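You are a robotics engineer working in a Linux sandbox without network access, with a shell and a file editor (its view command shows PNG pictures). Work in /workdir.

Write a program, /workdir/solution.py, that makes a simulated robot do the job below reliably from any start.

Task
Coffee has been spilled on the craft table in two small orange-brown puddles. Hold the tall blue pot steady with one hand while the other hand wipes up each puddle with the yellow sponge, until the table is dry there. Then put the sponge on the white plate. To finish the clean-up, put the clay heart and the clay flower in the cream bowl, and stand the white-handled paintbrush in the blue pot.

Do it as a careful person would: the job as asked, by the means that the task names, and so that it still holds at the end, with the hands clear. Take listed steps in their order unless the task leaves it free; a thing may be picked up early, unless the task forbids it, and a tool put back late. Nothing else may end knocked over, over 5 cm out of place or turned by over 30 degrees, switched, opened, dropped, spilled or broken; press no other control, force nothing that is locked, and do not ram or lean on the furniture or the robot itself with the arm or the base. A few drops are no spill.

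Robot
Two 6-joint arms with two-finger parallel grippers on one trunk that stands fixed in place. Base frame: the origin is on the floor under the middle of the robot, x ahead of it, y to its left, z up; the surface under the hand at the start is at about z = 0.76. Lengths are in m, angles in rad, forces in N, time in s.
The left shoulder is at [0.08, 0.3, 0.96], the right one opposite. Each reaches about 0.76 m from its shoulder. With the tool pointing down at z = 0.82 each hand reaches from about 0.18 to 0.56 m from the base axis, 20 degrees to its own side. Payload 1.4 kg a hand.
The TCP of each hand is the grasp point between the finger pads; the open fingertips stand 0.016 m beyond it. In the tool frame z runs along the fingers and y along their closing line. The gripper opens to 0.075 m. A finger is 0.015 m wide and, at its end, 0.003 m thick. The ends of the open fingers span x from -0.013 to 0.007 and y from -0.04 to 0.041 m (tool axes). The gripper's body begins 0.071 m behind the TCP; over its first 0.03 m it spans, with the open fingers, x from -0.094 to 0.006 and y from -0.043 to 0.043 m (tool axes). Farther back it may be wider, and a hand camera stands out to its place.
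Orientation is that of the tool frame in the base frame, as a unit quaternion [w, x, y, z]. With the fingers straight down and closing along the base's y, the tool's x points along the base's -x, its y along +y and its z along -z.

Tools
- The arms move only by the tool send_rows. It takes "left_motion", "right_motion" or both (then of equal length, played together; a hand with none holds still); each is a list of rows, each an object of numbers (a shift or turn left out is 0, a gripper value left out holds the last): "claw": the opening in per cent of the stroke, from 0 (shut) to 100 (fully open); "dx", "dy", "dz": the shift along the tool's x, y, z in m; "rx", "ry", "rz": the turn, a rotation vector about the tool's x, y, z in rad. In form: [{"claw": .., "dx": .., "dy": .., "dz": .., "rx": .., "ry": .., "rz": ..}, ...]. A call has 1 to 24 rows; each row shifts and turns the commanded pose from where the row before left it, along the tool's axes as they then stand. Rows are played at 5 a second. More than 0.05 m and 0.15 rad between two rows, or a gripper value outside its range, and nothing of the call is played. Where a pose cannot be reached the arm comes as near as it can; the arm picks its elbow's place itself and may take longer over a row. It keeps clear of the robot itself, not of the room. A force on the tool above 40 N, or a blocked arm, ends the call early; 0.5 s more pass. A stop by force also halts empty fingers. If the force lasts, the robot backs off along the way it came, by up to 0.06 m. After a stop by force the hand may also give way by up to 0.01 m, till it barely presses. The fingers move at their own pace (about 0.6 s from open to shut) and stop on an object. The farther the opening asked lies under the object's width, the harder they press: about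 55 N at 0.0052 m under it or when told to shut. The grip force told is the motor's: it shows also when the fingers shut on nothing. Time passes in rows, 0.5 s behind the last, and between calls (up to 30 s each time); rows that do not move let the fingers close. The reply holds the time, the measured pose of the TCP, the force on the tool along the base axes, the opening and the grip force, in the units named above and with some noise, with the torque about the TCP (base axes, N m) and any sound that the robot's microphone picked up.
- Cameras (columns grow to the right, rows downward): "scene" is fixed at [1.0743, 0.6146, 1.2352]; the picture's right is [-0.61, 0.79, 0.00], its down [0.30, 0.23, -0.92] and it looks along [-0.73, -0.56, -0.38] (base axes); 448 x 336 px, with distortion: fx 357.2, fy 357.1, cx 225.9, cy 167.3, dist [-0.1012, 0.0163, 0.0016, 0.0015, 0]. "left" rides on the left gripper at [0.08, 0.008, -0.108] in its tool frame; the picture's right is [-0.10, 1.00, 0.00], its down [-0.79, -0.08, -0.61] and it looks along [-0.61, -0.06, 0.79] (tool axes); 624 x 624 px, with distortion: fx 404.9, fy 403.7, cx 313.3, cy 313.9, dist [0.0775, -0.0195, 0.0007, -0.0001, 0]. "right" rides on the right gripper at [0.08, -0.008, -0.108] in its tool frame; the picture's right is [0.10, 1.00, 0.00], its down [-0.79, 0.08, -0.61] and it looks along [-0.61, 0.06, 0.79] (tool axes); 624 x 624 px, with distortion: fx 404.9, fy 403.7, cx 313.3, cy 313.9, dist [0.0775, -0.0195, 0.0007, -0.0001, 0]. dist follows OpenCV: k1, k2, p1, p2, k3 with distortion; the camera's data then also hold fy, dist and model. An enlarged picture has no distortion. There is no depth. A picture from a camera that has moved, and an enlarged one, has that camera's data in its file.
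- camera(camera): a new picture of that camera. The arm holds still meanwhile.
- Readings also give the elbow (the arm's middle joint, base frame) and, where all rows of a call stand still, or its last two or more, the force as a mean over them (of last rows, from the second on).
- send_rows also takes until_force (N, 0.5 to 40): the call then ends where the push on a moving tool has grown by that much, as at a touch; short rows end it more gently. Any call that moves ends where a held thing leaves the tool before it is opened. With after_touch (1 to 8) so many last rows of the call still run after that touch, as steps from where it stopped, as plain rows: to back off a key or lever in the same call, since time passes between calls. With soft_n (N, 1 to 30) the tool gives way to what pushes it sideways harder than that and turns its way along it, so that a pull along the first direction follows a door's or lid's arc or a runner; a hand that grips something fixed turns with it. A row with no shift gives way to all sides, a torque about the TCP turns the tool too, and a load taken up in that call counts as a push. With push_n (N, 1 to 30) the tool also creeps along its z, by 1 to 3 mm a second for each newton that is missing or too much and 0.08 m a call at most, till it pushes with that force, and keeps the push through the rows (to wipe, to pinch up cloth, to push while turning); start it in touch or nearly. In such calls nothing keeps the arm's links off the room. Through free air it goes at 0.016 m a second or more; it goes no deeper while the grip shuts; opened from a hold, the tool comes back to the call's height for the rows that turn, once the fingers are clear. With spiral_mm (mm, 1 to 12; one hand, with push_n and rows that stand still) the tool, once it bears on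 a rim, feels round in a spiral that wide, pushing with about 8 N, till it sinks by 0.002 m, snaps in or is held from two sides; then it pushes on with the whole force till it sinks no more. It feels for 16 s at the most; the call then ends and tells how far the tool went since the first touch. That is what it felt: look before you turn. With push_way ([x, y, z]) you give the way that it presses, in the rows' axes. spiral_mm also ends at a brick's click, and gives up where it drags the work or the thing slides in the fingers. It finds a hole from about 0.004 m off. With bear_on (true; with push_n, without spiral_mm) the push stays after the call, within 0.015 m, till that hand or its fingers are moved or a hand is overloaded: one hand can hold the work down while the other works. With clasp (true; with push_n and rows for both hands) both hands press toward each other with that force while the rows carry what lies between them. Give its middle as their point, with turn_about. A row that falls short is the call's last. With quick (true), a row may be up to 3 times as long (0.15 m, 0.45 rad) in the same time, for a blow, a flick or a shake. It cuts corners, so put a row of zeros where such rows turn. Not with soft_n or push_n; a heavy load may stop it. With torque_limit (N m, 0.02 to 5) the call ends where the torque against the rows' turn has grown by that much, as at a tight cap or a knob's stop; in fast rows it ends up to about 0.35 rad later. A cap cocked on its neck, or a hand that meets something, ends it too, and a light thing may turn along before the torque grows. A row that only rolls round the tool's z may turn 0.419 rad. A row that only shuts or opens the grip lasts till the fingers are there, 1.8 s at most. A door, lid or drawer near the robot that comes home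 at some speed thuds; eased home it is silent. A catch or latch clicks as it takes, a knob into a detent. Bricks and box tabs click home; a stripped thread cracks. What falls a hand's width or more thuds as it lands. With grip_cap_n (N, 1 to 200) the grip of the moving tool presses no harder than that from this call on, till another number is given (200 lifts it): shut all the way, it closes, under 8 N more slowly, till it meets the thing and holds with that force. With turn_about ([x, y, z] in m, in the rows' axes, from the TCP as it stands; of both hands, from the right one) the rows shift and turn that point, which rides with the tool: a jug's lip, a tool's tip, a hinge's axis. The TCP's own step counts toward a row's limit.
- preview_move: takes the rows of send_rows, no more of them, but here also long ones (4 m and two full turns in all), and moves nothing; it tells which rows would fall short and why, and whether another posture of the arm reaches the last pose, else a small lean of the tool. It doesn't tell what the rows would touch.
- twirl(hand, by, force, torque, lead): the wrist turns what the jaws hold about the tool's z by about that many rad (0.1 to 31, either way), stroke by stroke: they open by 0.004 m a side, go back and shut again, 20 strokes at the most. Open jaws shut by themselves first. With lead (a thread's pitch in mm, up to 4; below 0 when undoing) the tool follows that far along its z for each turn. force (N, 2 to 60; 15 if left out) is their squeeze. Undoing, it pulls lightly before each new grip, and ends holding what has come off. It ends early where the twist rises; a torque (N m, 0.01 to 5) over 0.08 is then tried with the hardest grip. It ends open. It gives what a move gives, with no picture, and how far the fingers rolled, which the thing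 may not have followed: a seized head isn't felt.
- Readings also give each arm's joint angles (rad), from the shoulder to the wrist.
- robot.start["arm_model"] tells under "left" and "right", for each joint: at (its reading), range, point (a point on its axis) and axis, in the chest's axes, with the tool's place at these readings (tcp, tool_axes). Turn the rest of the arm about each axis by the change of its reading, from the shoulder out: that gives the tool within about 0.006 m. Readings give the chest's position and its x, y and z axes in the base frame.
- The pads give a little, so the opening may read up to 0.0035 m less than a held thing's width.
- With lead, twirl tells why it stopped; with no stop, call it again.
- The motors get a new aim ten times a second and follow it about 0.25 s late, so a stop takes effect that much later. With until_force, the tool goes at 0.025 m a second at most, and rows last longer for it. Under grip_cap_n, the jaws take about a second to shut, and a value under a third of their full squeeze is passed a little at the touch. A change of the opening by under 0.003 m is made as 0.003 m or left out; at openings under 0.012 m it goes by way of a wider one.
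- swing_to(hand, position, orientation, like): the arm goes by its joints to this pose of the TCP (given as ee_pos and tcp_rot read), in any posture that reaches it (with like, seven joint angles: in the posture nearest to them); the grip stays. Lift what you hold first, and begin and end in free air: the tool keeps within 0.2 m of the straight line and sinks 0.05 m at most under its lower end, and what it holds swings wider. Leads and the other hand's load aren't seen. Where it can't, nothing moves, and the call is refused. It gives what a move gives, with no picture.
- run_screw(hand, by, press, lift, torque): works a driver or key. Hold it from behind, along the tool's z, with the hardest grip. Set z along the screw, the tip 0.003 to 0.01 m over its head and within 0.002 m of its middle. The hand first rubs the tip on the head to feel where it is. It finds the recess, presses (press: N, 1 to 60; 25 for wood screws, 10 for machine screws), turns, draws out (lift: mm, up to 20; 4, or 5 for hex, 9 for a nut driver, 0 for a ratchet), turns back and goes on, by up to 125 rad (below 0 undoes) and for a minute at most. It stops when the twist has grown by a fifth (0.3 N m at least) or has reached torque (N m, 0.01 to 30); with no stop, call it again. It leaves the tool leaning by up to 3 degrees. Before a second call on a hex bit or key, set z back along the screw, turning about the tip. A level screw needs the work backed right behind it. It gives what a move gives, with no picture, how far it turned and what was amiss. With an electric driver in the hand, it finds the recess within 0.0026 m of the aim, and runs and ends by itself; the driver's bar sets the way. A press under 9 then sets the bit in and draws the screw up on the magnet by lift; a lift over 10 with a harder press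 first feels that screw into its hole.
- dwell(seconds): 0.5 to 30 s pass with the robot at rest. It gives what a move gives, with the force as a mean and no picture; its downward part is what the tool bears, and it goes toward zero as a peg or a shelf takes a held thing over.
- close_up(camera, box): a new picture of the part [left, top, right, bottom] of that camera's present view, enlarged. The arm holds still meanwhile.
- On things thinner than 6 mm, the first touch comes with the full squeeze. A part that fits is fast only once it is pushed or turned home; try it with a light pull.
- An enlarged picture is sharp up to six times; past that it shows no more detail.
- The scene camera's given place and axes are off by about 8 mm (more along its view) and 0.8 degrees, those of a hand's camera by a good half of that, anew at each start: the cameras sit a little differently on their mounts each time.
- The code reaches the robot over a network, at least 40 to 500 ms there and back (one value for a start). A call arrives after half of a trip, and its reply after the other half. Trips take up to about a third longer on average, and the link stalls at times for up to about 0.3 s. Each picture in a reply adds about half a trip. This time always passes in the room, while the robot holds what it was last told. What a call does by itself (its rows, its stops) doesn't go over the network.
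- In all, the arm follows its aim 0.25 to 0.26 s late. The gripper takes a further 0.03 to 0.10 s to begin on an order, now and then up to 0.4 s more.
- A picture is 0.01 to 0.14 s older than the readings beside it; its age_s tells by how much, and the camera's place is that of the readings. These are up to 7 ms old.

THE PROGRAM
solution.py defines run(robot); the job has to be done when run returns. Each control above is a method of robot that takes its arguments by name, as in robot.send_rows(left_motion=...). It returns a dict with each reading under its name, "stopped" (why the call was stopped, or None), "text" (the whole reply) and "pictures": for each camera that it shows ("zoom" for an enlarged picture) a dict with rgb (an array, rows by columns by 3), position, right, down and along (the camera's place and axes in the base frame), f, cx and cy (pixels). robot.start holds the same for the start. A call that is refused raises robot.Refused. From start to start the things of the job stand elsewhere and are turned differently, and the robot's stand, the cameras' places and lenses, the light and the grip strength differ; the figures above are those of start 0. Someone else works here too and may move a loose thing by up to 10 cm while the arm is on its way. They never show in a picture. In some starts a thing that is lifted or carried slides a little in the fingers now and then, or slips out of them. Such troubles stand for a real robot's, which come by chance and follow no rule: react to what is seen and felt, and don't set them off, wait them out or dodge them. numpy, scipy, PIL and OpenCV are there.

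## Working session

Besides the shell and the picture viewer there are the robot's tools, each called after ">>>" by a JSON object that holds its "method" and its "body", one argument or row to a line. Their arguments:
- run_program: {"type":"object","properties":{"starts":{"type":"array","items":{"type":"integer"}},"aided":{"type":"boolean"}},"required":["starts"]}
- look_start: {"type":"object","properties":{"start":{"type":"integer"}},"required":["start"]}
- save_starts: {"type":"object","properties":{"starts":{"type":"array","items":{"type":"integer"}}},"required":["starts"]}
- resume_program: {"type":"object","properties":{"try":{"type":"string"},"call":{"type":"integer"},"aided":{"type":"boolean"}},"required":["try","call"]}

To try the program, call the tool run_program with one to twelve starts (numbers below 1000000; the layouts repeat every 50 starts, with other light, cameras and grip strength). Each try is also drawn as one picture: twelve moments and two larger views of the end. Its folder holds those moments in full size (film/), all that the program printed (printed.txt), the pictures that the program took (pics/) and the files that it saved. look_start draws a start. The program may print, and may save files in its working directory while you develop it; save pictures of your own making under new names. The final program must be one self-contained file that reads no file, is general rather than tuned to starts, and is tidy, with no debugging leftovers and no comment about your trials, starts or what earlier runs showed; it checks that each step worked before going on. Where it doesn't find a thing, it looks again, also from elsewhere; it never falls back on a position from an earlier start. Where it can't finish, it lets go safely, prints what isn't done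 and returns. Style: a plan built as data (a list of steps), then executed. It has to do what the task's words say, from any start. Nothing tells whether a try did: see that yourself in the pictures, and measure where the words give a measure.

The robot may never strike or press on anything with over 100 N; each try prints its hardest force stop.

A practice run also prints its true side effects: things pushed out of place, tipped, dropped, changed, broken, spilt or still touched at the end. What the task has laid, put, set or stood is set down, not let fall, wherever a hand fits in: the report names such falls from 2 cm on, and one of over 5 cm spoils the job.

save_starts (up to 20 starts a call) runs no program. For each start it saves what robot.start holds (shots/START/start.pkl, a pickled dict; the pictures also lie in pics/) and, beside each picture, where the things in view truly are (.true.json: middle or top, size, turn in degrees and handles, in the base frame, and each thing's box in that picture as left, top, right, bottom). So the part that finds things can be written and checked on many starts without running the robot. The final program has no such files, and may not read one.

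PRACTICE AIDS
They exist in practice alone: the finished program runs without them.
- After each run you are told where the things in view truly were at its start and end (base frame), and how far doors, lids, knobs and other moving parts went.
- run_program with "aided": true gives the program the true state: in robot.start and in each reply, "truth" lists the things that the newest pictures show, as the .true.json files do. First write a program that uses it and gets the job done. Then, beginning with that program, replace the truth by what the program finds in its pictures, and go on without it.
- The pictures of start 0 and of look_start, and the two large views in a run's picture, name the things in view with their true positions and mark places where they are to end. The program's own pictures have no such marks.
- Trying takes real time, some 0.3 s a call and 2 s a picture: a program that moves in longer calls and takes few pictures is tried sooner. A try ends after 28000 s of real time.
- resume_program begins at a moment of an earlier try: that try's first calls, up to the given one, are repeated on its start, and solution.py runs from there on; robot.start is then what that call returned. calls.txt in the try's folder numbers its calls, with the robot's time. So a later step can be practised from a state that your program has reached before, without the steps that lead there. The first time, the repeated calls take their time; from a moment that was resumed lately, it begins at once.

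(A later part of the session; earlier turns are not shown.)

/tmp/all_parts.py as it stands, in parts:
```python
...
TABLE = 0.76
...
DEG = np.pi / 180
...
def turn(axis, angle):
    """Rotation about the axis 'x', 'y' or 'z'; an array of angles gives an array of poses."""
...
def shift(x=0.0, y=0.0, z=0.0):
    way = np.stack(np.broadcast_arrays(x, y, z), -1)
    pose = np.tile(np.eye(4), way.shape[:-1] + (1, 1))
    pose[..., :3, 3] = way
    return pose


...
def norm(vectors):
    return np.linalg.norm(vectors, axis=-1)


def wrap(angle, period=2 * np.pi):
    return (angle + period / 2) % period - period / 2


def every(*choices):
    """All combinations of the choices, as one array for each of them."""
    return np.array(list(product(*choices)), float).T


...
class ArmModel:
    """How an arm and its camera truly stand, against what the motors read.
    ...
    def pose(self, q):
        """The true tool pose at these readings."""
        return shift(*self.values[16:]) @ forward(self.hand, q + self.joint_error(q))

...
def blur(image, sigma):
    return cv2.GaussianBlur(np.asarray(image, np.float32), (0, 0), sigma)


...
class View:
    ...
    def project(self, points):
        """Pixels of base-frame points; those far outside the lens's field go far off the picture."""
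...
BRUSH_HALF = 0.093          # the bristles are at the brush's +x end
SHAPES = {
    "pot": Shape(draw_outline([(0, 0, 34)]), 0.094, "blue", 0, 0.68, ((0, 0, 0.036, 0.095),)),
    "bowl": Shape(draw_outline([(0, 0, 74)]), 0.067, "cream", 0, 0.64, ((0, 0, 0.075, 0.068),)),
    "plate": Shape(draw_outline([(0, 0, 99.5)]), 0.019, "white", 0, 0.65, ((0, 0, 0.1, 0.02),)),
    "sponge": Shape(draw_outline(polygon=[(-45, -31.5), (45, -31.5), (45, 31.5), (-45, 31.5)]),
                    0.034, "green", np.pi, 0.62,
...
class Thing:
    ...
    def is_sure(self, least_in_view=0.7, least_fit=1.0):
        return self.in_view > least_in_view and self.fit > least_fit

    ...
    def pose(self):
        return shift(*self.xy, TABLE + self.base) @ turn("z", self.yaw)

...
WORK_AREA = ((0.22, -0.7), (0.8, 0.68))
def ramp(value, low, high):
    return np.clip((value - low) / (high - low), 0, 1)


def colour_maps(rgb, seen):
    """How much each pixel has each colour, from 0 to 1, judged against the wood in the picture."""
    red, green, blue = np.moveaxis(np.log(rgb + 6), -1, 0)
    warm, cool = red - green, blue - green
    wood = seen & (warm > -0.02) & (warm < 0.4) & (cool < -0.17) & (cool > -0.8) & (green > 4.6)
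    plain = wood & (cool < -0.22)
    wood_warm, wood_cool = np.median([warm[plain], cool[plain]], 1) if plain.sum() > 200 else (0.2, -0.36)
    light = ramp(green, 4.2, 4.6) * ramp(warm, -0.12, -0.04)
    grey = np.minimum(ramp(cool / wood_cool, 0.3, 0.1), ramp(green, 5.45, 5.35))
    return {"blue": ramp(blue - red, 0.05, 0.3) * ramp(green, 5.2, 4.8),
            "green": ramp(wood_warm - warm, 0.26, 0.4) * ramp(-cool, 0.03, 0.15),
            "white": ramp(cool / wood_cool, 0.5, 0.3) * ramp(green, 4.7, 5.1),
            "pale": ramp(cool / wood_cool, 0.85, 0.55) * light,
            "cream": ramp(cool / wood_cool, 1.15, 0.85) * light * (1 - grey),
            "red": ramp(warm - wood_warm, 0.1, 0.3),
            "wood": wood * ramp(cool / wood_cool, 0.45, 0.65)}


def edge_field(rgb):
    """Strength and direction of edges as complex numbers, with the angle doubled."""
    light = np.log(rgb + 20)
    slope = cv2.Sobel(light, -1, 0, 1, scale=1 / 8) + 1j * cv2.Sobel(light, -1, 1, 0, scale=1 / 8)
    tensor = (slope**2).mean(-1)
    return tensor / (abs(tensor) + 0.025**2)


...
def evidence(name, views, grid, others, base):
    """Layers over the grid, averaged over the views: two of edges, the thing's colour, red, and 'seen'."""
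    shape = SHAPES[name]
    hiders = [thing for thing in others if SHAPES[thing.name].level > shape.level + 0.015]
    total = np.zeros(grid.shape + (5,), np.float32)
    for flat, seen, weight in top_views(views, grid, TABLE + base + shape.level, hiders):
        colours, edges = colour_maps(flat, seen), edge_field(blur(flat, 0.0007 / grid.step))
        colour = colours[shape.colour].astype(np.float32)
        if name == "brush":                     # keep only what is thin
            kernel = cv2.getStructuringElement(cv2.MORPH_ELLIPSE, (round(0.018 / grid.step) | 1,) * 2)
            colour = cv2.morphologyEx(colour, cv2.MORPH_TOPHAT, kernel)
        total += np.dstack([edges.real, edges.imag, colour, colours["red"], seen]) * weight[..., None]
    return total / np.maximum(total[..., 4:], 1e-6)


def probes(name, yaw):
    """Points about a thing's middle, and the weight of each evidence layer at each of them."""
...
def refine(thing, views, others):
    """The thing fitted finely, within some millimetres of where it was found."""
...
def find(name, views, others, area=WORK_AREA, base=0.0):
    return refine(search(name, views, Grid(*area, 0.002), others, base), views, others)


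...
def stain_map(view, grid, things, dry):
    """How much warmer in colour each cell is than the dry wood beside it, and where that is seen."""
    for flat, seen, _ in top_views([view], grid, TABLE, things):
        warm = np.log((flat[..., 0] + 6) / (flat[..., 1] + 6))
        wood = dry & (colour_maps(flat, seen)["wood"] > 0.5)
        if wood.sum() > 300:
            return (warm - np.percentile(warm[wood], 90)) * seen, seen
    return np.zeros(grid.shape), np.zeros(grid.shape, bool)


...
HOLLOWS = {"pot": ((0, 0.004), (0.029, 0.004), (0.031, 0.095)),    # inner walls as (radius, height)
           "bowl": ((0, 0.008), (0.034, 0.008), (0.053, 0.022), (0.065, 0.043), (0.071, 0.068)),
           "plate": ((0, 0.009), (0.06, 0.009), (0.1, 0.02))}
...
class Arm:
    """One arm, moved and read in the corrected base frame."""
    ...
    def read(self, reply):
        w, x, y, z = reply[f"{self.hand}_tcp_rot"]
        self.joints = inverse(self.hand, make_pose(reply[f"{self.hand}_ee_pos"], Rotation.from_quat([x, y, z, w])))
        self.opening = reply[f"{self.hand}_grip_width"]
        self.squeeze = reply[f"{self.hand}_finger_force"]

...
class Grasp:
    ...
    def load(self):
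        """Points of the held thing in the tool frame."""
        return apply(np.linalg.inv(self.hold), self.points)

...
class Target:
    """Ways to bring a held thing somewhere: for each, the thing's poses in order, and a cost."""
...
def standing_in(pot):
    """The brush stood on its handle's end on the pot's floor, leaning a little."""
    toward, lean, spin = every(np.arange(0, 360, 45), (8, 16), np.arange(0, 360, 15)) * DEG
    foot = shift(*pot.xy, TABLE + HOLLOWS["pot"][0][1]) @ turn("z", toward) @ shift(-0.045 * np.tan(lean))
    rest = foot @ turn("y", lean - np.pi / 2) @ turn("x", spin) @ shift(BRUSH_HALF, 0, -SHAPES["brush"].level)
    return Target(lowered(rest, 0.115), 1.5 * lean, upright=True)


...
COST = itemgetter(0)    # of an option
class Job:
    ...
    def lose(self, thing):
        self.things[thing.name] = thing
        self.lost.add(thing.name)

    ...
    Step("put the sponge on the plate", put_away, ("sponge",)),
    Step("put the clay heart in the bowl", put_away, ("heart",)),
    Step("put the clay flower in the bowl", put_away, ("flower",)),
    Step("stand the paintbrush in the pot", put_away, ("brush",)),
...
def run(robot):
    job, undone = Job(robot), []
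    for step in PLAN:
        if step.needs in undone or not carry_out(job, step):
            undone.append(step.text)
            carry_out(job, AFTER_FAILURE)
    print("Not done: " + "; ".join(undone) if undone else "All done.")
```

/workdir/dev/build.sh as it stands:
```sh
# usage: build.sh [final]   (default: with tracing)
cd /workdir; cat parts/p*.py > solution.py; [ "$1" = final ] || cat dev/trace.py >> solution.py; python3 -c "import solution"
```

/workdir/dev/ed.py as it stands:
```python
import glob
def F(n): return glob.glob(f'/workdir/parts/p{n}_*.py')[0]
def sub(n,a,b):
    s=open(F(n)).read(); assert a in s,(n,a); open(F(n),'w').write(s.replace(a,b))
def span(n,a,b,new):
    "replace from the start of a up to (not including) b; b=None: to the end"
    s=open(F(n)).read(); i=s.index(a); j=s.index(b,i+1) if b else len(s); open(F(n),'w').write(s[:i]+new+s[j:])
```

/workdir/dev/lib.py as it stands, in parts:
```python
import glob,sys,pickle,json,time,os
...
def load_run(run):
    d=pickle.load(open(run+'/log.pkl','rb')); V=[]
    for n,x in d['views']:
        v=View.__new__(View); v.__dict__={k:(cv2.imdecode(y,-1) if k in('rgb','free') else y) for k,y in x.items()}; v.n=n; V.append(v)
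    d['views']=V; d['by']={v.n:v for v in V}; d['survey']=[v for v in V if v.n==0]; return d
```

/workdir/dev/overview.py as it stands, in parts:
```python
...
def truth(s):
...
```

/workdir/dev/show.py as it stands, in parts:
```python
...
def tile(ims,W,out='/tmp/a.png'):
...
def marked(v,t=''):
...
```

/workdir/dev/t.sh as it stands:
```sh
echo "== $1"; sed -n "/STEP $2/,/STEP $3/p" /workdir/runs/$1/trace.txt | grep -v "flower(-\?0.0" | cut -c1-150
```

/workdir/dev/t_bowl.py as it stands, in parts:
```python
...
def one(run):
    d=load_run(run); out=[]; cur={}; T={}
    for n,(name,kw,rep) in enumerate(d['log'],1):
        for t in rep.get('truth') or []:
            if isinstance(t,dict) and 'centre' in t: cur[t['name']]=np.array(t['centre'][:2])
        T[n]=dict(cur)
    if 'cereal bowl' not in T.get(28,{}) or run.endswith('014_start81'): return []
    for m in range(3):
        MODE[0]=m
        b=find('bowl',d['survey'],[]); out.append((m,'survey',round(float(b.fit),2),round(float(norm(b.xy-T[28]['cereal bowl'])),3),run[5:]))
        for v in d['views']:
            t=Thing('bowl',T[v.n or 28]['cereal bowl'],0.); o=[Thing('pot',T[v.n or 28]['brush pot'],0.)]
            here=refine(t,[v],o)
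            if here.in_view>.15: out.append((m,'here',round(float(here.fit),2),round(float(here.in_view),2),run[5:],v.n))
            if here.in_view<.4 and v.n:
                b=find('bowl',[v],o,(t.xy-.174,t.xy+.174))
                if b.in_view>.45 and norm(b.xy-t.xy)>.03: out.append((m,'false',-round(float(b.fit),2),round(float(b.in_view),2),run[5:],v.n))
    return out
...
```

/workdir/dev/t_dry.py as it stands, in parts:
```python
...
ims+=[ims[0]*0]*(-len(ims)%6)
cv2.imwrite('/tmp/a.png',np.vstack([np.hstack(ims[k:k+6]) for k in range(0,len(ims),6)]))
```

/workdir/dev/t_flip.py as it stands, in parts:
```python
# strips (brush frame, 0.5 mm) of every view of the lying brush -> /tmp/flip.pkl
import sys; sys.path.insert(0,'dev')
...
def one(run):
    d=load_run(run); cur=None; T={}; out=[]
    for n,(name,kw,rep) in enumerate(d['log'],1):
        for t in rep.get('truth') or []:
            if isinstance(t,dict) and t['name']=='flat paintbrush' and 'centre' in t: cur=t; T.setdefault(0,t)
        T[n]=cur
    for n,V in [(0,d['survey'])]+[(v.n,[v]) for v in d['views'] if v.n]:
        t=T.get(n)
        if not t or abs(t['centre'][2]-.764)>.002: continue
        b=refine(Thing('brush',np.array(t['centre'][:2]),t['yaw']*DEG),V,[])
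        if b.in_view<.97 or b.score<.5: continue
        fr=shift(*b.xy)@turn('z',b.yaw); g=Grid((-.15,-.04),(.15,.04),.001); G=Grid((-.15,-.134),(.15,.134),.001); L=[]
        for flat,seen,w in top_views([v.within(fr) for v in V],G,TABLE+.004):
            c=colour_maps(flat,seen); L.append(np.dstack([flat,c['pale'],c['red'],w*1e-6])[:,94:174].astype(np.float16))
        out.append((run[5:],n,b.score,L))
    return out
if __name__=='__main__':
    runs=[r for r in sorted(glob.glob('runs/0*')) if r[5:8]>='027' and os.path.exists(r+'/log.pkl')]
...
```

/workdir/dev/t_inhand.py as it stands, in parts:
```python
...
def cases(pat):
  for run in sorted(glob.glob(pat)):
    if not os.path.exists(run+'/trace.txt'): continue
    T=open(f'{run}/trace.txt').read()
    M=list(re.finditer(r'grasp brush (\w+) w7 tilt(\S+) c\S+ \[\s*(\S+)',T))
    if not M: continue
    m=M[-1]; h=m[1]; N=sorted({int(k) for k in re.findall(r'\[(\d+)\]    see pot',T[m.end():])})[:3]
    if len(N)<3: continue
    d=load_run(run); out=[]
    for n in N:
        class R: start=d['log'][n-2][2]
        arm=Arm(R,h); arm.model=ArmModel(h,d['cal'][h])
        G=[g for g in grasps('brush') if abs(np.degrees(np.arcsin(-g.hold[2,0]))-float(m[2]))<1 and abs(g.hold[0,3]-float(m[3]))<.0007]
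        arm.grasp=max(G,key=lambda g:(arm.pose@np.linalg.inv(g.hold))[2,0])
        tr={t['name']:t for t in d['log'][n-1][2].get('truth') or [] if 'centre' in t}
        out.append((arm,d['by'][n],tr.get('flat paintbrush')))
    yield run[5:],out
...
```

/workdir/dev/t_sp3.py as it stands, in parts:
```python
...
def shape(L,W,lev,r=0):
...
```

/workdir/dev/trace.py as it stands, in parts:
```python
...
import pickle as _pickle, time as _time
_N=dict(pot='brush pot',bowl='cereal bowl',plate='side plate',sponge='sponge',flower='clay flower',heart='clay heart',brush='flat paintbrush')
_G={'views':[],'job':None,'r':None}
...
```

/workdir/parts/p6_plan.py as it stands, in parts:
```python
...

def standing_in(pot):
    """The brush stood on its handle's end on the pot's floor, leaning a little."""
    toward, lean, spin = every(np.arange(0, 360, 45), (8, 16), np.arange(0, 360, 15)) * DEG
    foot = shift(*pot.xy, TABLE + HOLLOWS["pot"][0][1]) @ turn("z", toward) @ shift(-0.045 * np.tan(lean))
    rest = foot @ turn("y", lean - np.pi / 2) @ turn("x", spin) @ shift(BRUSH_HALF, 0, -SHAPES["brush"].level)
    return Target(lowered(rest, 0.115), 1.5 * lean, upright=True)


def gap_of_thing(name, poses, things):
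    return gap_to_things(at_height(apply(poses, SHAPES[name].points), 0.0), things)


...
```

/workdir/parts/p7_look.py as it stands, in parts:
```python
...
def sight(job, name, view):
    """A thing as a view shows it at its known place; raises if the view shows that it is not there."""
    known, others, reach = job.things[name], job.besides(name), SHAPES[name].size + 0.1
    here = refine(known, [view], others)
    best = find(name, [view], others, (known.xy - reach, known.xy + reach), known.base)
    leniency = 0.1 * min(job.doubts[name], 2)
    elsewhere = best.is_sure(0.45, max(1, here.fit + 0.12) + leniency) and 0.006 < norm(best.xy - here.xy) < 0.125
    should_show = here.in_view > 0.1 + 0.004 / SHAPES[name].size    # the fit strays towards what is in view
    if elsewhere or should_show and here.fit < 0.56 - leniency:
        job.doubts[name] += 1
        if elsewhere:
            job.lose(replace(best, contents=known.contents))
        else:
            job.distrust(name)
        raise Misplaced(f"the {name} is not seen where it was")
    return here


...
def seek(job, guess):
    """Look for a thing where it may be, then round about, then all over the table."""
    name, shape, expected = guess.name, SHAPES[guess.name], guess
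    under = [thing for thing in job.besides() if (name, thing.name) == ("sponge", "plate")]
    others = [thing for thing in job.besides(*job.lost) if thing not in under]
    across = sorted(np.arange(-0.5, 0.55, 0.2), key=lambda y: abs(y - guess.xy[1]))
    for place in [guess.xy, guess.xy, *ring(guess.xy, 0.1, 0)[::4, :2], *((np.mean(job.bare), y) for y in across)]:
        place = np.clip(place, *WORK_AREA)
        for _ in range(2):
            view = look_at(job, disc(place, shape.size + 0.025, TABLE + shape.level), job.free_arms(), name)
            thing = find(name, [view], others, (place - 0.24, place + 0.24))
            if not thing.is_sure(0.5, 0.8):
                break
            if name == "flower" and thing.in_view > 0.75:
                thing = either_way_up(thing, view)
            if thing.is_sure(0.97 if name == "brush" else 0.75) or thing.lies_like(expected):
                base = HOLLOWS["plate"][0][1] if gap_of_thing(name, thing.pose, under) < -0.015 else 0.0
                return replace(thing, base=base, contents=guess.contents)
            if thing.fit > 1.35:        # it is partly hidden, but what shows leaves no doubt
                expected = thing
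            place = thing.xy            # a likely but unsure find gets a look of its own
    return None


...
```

```bash
cd /workdir && cat > dev/t_flip2.py <<'EOF'
import sys; sys.path.insert(0,'dev')
from lib import *
R=pickle.load(open('/tmp/flip.pkl','rb'))
K=cv2.getStructuringElement(cv2.MORPH_ELLIPSE,(19,19))
def th(a): return cv2.morphologyEx(np.ascontiguousarray(a,np.float32),cv2.MORPH_TOPHAT,K)
def layers(L,red):
    T=0
    for l in L:
        l=l.astype(np.float32); T=T+np.dstack([th(l[...,3]),red(l),np.ones(l.shape[:2])])*l[...,5:]
    return blur(T[...,:2]/np.maximum(T[...,2:],1e-9),.8)
def scores(E):
    pts,w=probes('brush',0.); out=[]
    for s in (1,-1):
        dx=np.arange(-.04,.04,.001); c=((s*pts+np.c_[dx,0*dx][:,None]+(.15,.04))*1e3).astype(np.float32)
        out.append((cv2.remap(E,c[...,1],c[...,0],cv2.INTER_LINEAR)*w[:,2:]).sum((1,2)).max())
    return out
def warm(l): return np.log((l[...,0]+6)/(l[...,1]+6))
V={'now':lambda l:l[...,4],'tophat':lambda l:th(l[...,4]),'warmhat':lambda l:ramp(th(warm(l)),.05,.2),'warmhat2':lambda l:ramp(th(warm(l)),.08,.25)}
if __name__=='__main__':
  M={}
  for k,f in V.items():
    S=np.array([scores(layers(r[3],f)) for r in R]); m=M[k]=S[:,0]-S[:,1]; sv=np.array([r[1]==0 for r in R])
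    for nm,sel in (('survey',sv),('single',~sv)): print(k,nm,sel.sum(),'score',np.percentile(S[sel,0],[0,5,50]).round(2),'margin',np.percentile(m[sel],[0,2,5,10,50]).round(2))
  ims=[]
  for i in np.argsort(M['now'])[:24]:
    L=np.array(R[i][3],np.float32); im=((L[...,2::-1]*L[...,5:]).sum(0)/np.maximum(L[...,5:].sum(0),1e-9)).astype(np.uint8).transpose(1,0,2)[15:65]
    im=cv2.resize(im,None,fx=2,fy=2); cv2.putText(im,f'{R[i][0]} {R[i][1]} '+' '.join('%.2f'%M[k][i] for k in M),(3,14),0,.5,(255,0,0),1); ims.append(im)
  cv2.imwrite('/tmp/a.png',np.hstack([np.vstack(ims[k:k+8]) for k in (0,8,16)]))
EOF
python dev/t_flip2.py
```

```text
now survey 108 score [0.68 0.82 0.96] margin [0.12 0.2  0.27 0.32 0.45]
now single 194 score [0.51 0.59 0.97] margin [-0.15  0.    0.25  0.27  0.44]
tophat survey 108 score [0.68 0.82 0.96] margin [0.12 0.24 0.28 0.32 0.45]
tophat single 194 score [0.51 0.6  0.96] margin [-0.08  0.    0.25  0.27  0.44]
warmhat survey 108 score [0.79 0.87 0.97] margin [0.15 0.29 0.35 0.39 0.45]
warmhat single 194 score [0.52 0.62 0.98] margin [-0.    0.09  0.24  0.28  0.45]
warmhat2 survey 108 score [0.77 0.86 0.97] margin [0.18 0.31 0.33 0.38 0.45]
warmhat2 single 194 score [0.51 0.61 0.98] margin [-0.    0.04  0.25  0.28  0.45]
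```

View /tmp/a.png

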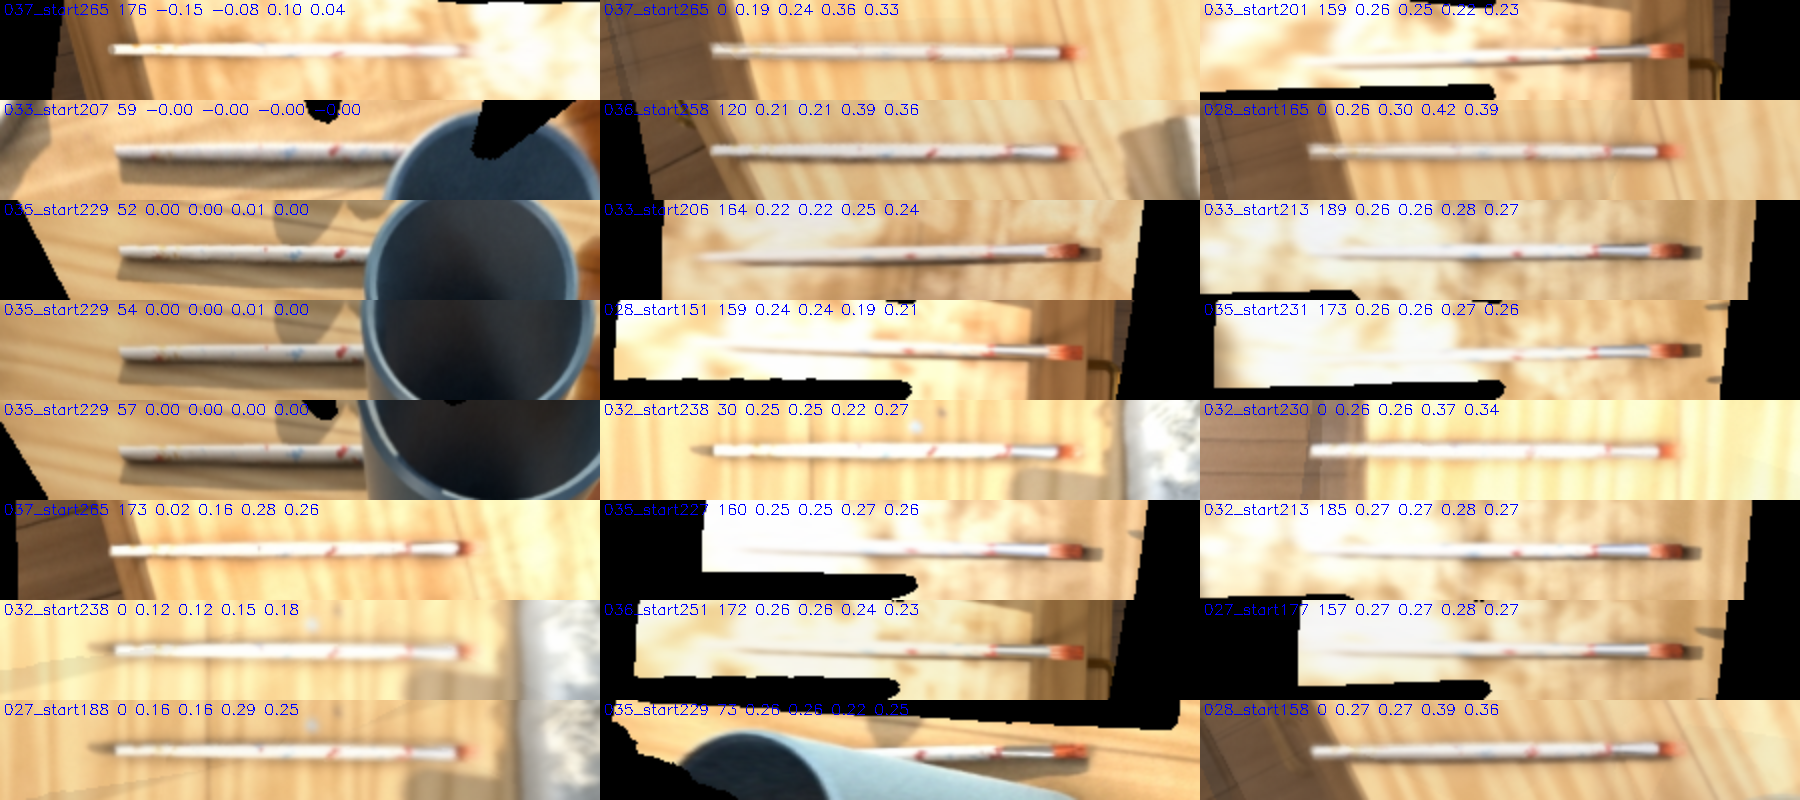

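```bash
cd /workdir && cat > dev/t_flip3.py <<'EOF'
# best false brush score (off the true line) in surveys and in single views
import sys; sys.path.insert(0,'dev')
from lib import *
from multiprocessing import Pool
N=dict(pot='brush pot',bowl='cereal bowl',plate='side plate',sponge='sponge',flower='clay flower',heart='clay heart',brush='flat paintbrush')
def one(run):
    d=load_run(run); cur={}; T={}; first={}; out=[]
    for n,(name,kw,rep) in enumerate(d['log'],1):
        for t in rep.get('truth') or []:
            for k,v in N.items():
                if isinstance(t,dict) and t['name']==v and 'centre' in t: cur[k]=Thing(k,np.array(t['centre'][:2]),(t.get('yaw') or 0)*DEG,score=t['centre'][2]); first.setdefault(k,cur[k])
        T[n]=dict(cur)
    T[0]=first
    for n,V in [(0,d['survey'])]+[(v.n,[v]) for v in d['views'] if v.n][::4]:
        th=T[n]
        if 'brush' not in th or th['brush'].score>.77: continue
        b=th['brush']; oth=[t for t in th.values() if t is not b]; t=refine(b,V,oth)
        f=find('brush',V,oth+[replace(t,contents=tuple((x,0,.012,.001) for x in np.linspace(-.1,.1,21)))],WORK_AREA if n==0 else (b.xy-.2,b.xy+.2))
        out.append((run[5:],n,t.fit,t.in_view,f.fit,f.in_view,f.xy))
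    return out
if __name__=='__main__':
    runs=[r for r in sorted(glob.glob('runs/0*')) if r[5:8]>='034' and os.path.exists(r+'/log.pkl')]
    with Pool(2) as p: R=sum(p.map(one,runs),[])
    S=[r for r in R if r[1]==0]; print('survey true',np.percentile([r[2] for r in S],[0,5,50]).round(2),'false',np.percentile([r[4]*r[5] for r in S],[50,95,100]).round(2),'gap',min(r[2]*r[3]-r[4]*r[5] for r in S))
    S=[r for r in R if r[1] and r[5]>.45]; print('single false',len(S),np.percentile([r[4] for r in S],[50,95,99,100]).round(2),[(r[0],r[1],round(float(r[4]),2),round(float(r[5]),2)) for r in sorted(S,key=lambda r:-r[4])[:4]])
EOF
export OMP_NUM_THREADS=1 OPENBLAS_NUM_THREADS=1; time timeout 280 python dev/t_flip3.py
python - <<'EOF'
import sys; sys.path.insert(0,'dev')
from ed import *
sub(3,'''        colours, edges = colour_maps(flat, seen), edge_field(blur(flat, 0.0007 / grid.step))
        colour = colours[shape.colour].astype(np.float32)
        if name == "brush":                     # keep only what is thin
            kernel = cv2.getStructuringElement(cv2.MORPH_ELLIPSE, (round(0.018 / grid.step) | 1,) * 2)
            colour = cv2.morphologyEx(colour, cv2.MORPH_TOPHAT, kernel)
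        total += np.dstack([edges.real, edges.imag, colour, colours["red"], seen]) * weight[..., None]
''','''        edges = edge_field(blur(flat, 0.0007 / grid.step))
        colour, bristles = colour_maps(flat, seen)[shape.colour], np.zeros(grid.shape)
        if name == "brush":
            colour, bristles = (thin_parts(layer, 0.018 / grid.step) for layer in (colour, warmth(flat)))
        total += np.dstack([edges.real, edges.imag, colour, ramp(bristles, 0.06, 0.21), seen]) * weight[..., None]
''')
sub(3,"two of edges, the thing's colour, red, and 'seen'","two of edges, the thing's colour, red bristles, and 'seen'")
sub(3,'''def colour_maps(''','''def warmth(rgb):
    return np.log((rgb[..., 0] + 6) / (rgb[..., 1] + 6))


def thin_parts(layer, width):
    """How far a layer rises over its surroundings in patches that are narrower than so many pixels."""
    kernel = cv2.getStructuringElement(cv2.MORPH_ELLIPSE, (round(width) | 1,) * 2)
    return cv2.morphologyEx(layer.astype(np.float32), cv2.MORPH_TOPHAT, kernel)


def colour_maps(''')
sub(3,'''        warm = np.log((flat[..., 0] + 6) / (flat[..., 1] + 6))
        wood = dry & (colour_maps(flat, seen)["wood"] > 0.5)
''','''        warm, wood = warmth(flat), dry & (colour_maps(flat, seen)["wood"] > 0.5)
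''')
EOF
time timeout 280 python dev/t_flip3.py
```

```text
survey true [1.13 1.22 1.39] false [0.69 0.78 0.81] gap 0.4416280815557342
single false 194 [0.2  0.95 1.23 1.55] [('035_start231', 152, 1.55, 0.46), ('036_start259', 66, 1.23, 0.46), ('037_start265', 49, 1.23, 0.7), ('036_start237', 50, 1.19, 0.48)]
survey true [1.25 1.26 1.4 ] false [0.65 0.73 0.75] gap 0.5514164900403151
single false 180 [0.28 0.94 1.23 1.58] [('035_start231', 152, 1.58, 0.46), ('036_start259', 66, 1.35, 0.46), ('036_start237', 50, 1.19, 0.48), ('034_start220', 60, 1.14, 0.54)]
real	4m3.271s
user	7m57.389s
sys	0m3.156s

real	4m7.443s
user	8m5.400s
sys	0m3.537s
```

```bash
cd /workdir && python - <<'EOF'
import pickle,glob,os,re,numpy as np
N=dict(pot='brush pot',bowl='cereal bowl',plate='side plate',flower='clay flower',heart='clay heart',brush='flat paintbrush')
out=[]
for run in sorted(glob.glob('/workdir/runs/0*')):
    if not os.path.exists(run+'/log.pkl') or run[14:17]<'021': continue
    tr=open(run+'/trace.txt').read()
    for m in re.finditer(r'\[(\d+)\]    TRUTH moved (\w+) [^\n]*\n(?:[^\n]*see [^\n]*\n)*[^\n\[]*the \2 is not seen where',tr):
        if m[2] not in N: continue
        d=pickle.load(open(run+'/log.pkl','rb')); H=[t for _,_,rep in d['log'][:int(m[1])] for t in rep.get('truth') or [] if isinstance(t,dict) and t['name']==N[m[2]] and 'centre' in t]
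        out.append('%s %.0fmm %.0f'%(m[2],1e3*np.linalg.norm(np.subtract(H[-1]['centre'],H[-2]['centre'])),(H[-1]['yaw']-H[-2]['yaw']+180)%360-180))
print(sorted(out))
EOF
```

```text
['brush 52mm -3', 'brush 53mm -3', 'brush 60mm 1', 'brush 65mm -4', 'brush 96mm 3', 'brush 97mm 8', 'brush 98mm 0', 'brush 9mm -1', 'flower 62mm -6', 'flower 90mm -8', 'heart 23mm 0', 'heart 90mm 10', 'pot 57mm 0', 'pot 58mm 0', 'pot 61mm -3', 'pot 61mm 1', 'pot 63mm 6', 'pot 64mm 0', 'pot 64mm 1', 'pot 65mm 3', 'pot 69mm 0', 'pot 72mm 0', 'pot 85mm 1', 'pot 93mm 3', 'pot 96mm 2', 'pot 98mm -1', 'pot 98mm 2']
```

```bash
cd /workdir && rm /tmp/flip.pkl; python - <<'EOF'
import sys; sys.path.insert(0,'dev')
from ed import *
sub(7,'job.lose(replace(best, contents=known.contents))','job.lose(replace(known, xy=best.xy))')
sub(7,'''    across = sorted(np.arange(-0.5''','''    beyond_doubt = (0.97, 1.15) if name == "brush" else (0.75, 1.0)     # the brush has to show its bristles
    across = sorted(np.arange(-0.5''')
sub(7,'thing.is_sure(0.97 if name == "brush" else 0.75)','thing.is_sure(*beyond_doubt)')
sub(7,'''            if thing.fit > 1.35:        # it is partly hidden, but what shows leaves no doubt
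                expected = thing
''','''            if thing.fit > 1.35 or thing.is_sure(0.97):
                expected = thing        # a second view that agrees will do
''')
EOF
sh dev/build.sh; cat > /tmp/q.py <<'EOF'
import sys; sys.path.insert(0,'dev')
from show import *
d=load_run('runs/037_start262'); print([v.n for v in d['views'] if 170<v.n<200]); ims=[]
pot=Thing('pot',np.array([.394,-.076]),0.)
for v in d['views']:
    if 180<v.n<192:
        h=refine(pot,[v],[]); print(v.n,h.xy,h.fit,h.in_view); b=find('pot',[v],[],(pot.xy-.134,pot.xy+.134)); print(b.xy,b.fit,b.in_view)
        im=marked(v)
        for p in v.project(pot.rim): cv2.circle(im,p.astype(int).tolist(),2,(0,0,255),-1)
        ims.append(im)
tile(ims,450)
EOF
python /tmp/q.py; grep "pot(" runs/037_start262/trace.txt; sh dev/t.sh 037_start263 "stand the" "take the hands" | grep -v slide
```

```text
[177, 179, 181, 186, 191, 195, 197, 199]
181 [ 0.393  -0.0868] 1.1970595372990396 1.0
[ 0.3898 -0.0904] 1.4192087717049549 1.0
186 [ 0.3886 -0.0868] 1.1679307025451542 1.0
[ 0.3886 -0.092 ] 1.3218683449502593 1.0
191 [ 0.393  -0.0794] 1.6415731401695899 0.7512913
[ 0.3932 -0.0796] 1.6428608315742892 0.7507187
[28]    see pot(0.390,-0.073,0) s0.97 v1.00
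[46]    see pot(0.392,-0.073,0) s1.11 v0.74
[49]    see pot(0.394,-0.074,0) s1.10 v0.63
[191]    see pot(0.393,-0.080,0) s1.12 v0.75
[195]    see pot(0.387,-0.083,0) s0.99 v1.00
[197]    see pot(0.392,-0.083,0) s0.93 v1.00
[199]    see pot(0.387,-0.083,0) s0.92 v1.00
[208]    see pot(0.395,-0.078,0) s1.01 v1.00
== 037_start263
[185] STEP stand the paintbrush in the pot
[186] grasp brush right w7 tilt35 c0.4 [ 0.056 -0.   ]
[189]    see brush(0.539,-0.216,-179) s0.65 v1.00
[191]    see brush(0.540,-0.218,-180) s0.47 v0.98
[194]    held w6.0 F50.2
[195]    inhand brush [28. -1. 46.] tilt 0 0 w 0.0 at [ 0.526 -0.218  0.764]
stand the paintbrush in the pot: stopped in row 7 (right hand): the held thing left the tool; the commanded pose is now the measured one
[198]    see brush(0.525,-0.218,-179) s0.98 v1.00
[199] grasp brush right w7 tilt30 c0.3 [ 0.055 -0.   ]
[202]    see brush(0.529,-0.216,-178) s0.69 v1.00
[205]    see brush(0.530,-0.218,-179) s0.52 v1.00
[210]    held w6.0 F49.7
[211]    inhand brush [ 7.  0. -0.] tilt 2 0 w 0.006 at [ 0.492 -0.217  0.842]
[212]    inhand brush [ 3.  5. -1.] tilt 57 54 w 0.006 at [ 0.513 -0.192  0.938]
[213]    inhand brush [-3.  2. -3.] tilt 87 84 w 0.006 at [ 0.544 -0.134  0.973]
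[215]    rod 0.14 2 0.14
[218]    rod 1.0 -4 1.0
[221]    rod 1.0 -4 1.0
[221]    see pot(0.541,-0.142,0) s0.00 v0.00
[221]    see pot(0.475,-0.041,0) s0.58 v0.14
[223]    see pot(0.545,-0.140,0) s0.96 v1.00
[225]    see pot(0.545,-0.139,0) s0.90 v1.00
[227]    see pot(0.545,-0.139,0) s0.93 v0.98
[234]    TRUTH moved brush [ 0.541 -0.147  0.857] [ 0.544 -0.156  0.845] -94.0 61
[238]    see pot(0.549,-0.138,0) s1.01 v1.00
[238]    brush score True
[238] STEP take the hands clear
```

```bash
cd /workdir && python - <<'EOF'
import pickle
d=pickle.load(open('runs/037_start262/log.pkl','rb'))
for n in range(194,204):
    name,kw,rep=d['log'][n-1]
    print(n,name,[t for t in rep.get('truth') or [] if isinstance(t,dict) and t['name'] in('flat paintbrush',)])
EOF
```

```text
194 send_rows [{'name': 'flat paintbrush', 'centre': [0.394, -0.08, 0.963], 'size': [0.186, 0.007, 0.007], 'yaw': -5.0, 'tilt': 84, 'foot_top_z': [0.87, 1.056]}]
195 camera [{'name': 'flat paintbrush', 'centre': [0.394, -0.08, 0.963], 'size': [0.186, 0.007, 0.007], 'yaw': -5.0, 'tilt': 84, 'foot_top_z': [0.87, 1.056]}]
196 send_rows [{'name': 'flat paintbrush', 'centre': [0.389, -0.084, 0.924], 'size': [0.186, 0.007, 0.007], 'yaw': -1.0, 'tilt': 84, 'foot_top_z': [0.831, 1.017]}]
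197 camera [{'name': 'flat paintbrush', 'centre': [0.389, -0.084, 0.924], 'size': [0.186, 0.007, 0.007], 'yaw': -1.0, 'tilt': 84, 'foot_top_z': [0.831, 1.017]}]
198 send_rows [{'name': 'flat paintbrush', 'centre': [0.389, -0.083, 0.887], 'size': [0.186, 0.007, 0.007], 'yaw': -1.0, 'tilt': 84, 'foot_top_z': [0.794, 0.98]}]
199 camera [{'name': 'flat paintbrush', 'centre': [0.389, -0.083, 0.887], 'size': [0.186, 0.007, 0.007], 'yaw': -1.0, 'tilt': 84, 'foot_top_z': [0.794, 0.98]}]
200 send_rows [{'name': 'flat paintbrush', 'centre': [0.394, -0.079, 0.857], 'size': [0.186, 0.007, 0.007], 'yaw': -3.0, 'tilt': 84, 'foot_top_z': [0.764, 0.949]}]
201 send_rows [{'name': 'flat paintbrush', 'centre': [0.394, -0.08, 0.857], 'size': [0.186, 0.007, 0.007], 'yaw': -3.0, 'tilt': 84, 'foot_top_z': [0.764, 0.95]}]
202 send_rows [{'name': 'flat paintbrush', 'centre': [0.393, -0.08, 0.857], 'size': [0.186, 0.007, 0.007], 'yaw': -2.0, 'tilt': 83, 'foot_top_z': [0.765, 0.95]}]
203 send_rows [{'name': 'flat paintbrush', 'centre': [0.411, -0.073, 0.845], 'size': [0.186, 0.007, 0.007], 'yaw': 4.0, 'tilt': 76, 'foot_top_z': [0.763, 0.927]}]
```

```bash
cd /workdir && cat > dev/t_foot.py <<'EOF'
import sys; sys.path.insert(0,'dev')
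from lib import *
import re
R=[]
for run in sorted(glob.glob('runs/0*')):
    if run[5:8]<sys.argv[1] or not os.path.exists(run+'/log.pkl'): continue
    d=pickle.load(open(run+'/log.pkl','rb')); tr=open(run+'/trace.txt').read(); cur={}
    g=re.findall(r'grasp brush (\w+)',tr)
    if not g: continue
    h=g[-1]; a=Arm.__new__(Arm); a.hand=h; a.model=ArmModel(h,d['cal'][h]); n0=int(re.findall(r'\[(\d+)\]    rod',tr)[-1])
    for n,(name,kw,rep) in enumerate(d['log'],1):
        fresh={t['name']:t for t in rep.get('truth') or [] if isinstance(t,dict) and 'centre' in t}; cur.update(fresh)
        b=fresh.get('flat paintbrush')
        if n>n0 and name=='send_rows' and b and .78<b['foot_top_z'][0]<.86:
            a.read(rep); y=a.pose[:3,1]; best=None
            u=np.array([0,0,1.])-y*y[2]; u/=norm(u); w=np.cross(y,u)
            for s,th in product((1,-1),np.arange(-25,25,.25)*DEG):
                x=u*np.cos(th)+w*np.sin(th); z=s*np.cross(x,y)
                c=abs(np.degrees(np.arccos(z[2]))-b['tilt'])+abs(wrap(np.arctan2(x[1],x[0])-b['yaw']*DEG))*6
                if not best or c<best[0]: best=(c,x)
            p=np.array(cur['brush pot']['centre'][:2]); foot=(np.array(b['centre'])-.093*best[1])[:2]-p
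            w=[np.array(m[1].split(',')[:2],float) for m in re.finditer(r'see pot\(([^)]*)\) s(?:0\.[7-9]|1\.)\d+ v(?:0\.[6-9]|1\.)',tr[tr.rindex('   rod'):])]
            R.append((norm(foot)*1e3,run[5:],h,(foot*1e3).round(),((w[0]-p)*1e3).round() if w else 0,np.degrees(np.arccos(best[1][2])).round(),round(best[0],1))); break
R.sort(key=COST); print(len(R),np.percentile([r[0] for r in R],[50,90,100]))
for r in R[-10:]: print(*r)
EOF
python dev/t_foot.py 027
```

```text
Traceback (most recent call last):
  File "/workdir/dev/t_foot.py", line 10, in <module>
    h=g[-1]; a=Arm.__new__(Arm); a.hand=h; a.model=ArmModel(h,d['cal'][h]); n0=int(re.findall(r'\[(\d+)\]    rod',tr)[-1])
                                                                                   ~~~~~~~~~~~~~~~~~~~~~~~~~~~~~~~~~~^^^^
IndexError: list index out of range
```

```bash
cd /workdir && sed -i "s/    if not g: continue/    if not g or '   rod' not in tr: continue/" dev/t_foot.py && python dev/t_foot.py 027
```

```text
108 [ 9.391  15.8233 84.903 ]
16.2160394584301 032_start228 right [ -8. -14.] [ 3. -4.] 16.0 0.3
16.885794909552615 029_start178 right [ -9. -15.] [ 2. -4.] 15.0 0.2
17.19540275380415 035_start236 right [-11. -14.] [ 0. -3.] 15.0 0.3
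17.354476494685898 032_start187 right [-17.  -2.] [-1. -6.] 14.0 0.0
17.44347985848351 032_start184 left [15.  9.] [1. 1.] 16.0 0.3
18.352974975997533 027_start186 right [-17.  -8.] [ -3. -12.] 15.0 0.1
19.756511772721773 033_start208 right [-20.  -3.] [-3. -3.] 17.0 0.1
21.19991260944705 028_start158 right [-20.  -6.] [-2. -9.] 16.0 0.1
22.406807917436737 036_start258 right [-22.  -5.] [-3. -6.] 16.0 0.1
84.90303394899708 032_start213 right [-85.  -4.] 0 7.0 0.0
```

```bash
cd /workdir && python - <<'EOF'
import sys; sys.path.insert(0,'dev')
from ed import *
span(6,'def standing_in(pot):','def gap_of_thing','''def standing_in(pot):
    """The brush led in through the middle of the pot's mouth and stood on its handle's end, leaning a little."""
    toward, lean, spin = every(np.arange(0, 360, 45), (8, 16), np.arange(0, 360, 15))[..., None] * DEG
    floor, down = shift(*pot.xy, TABLE + HOLLOWS["pot"][0][1]), np.linspace(0, 1, 4)
    foot = floor @ turn("z", toward) @ shift(-0.045 * np.tan(lean) * down, 0, 0.115 * (1 - down))
    ways = foot @ turn("y", lean - np.pi / 2) @ turn("x", spin) @ shift(BRUSH_HALF, 0, -SHAPES["brush"].level)
    return Target(ways, 1.5 * lean[:, 0], upright=True)


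''')
EOF
sh dev/build.sh; export OMP_NUM_THREADS=1 OPENBLAS_NUM_THREADS=1; (timeout 550 python dev/sim.py 301 40 > /tmp/s3.txt 2>&1 &); timeout 550 python dev/sim.py 302 40 moved > /tmp/s4.txt 2>&1; sleep 5; for f in /tmp/s1.txt /tmp/s3.txt /tmp/s2.txt /tmp/s4.txt; do echo $f $(grep -c " ok " $f) $(wc -l < $f) $(head -30 $f | awk '{s+=$4} END {print s/NR}'); grep -v " ok " $f | cut -c1-250; done
```

```text
/tmp/s1.txt 30 30 177.967
/tmp/s3.txt 40 40 177.967
/tmp/s2.txt 30 30 185.6
/tmp/s4.txt 40 40 185.9
```

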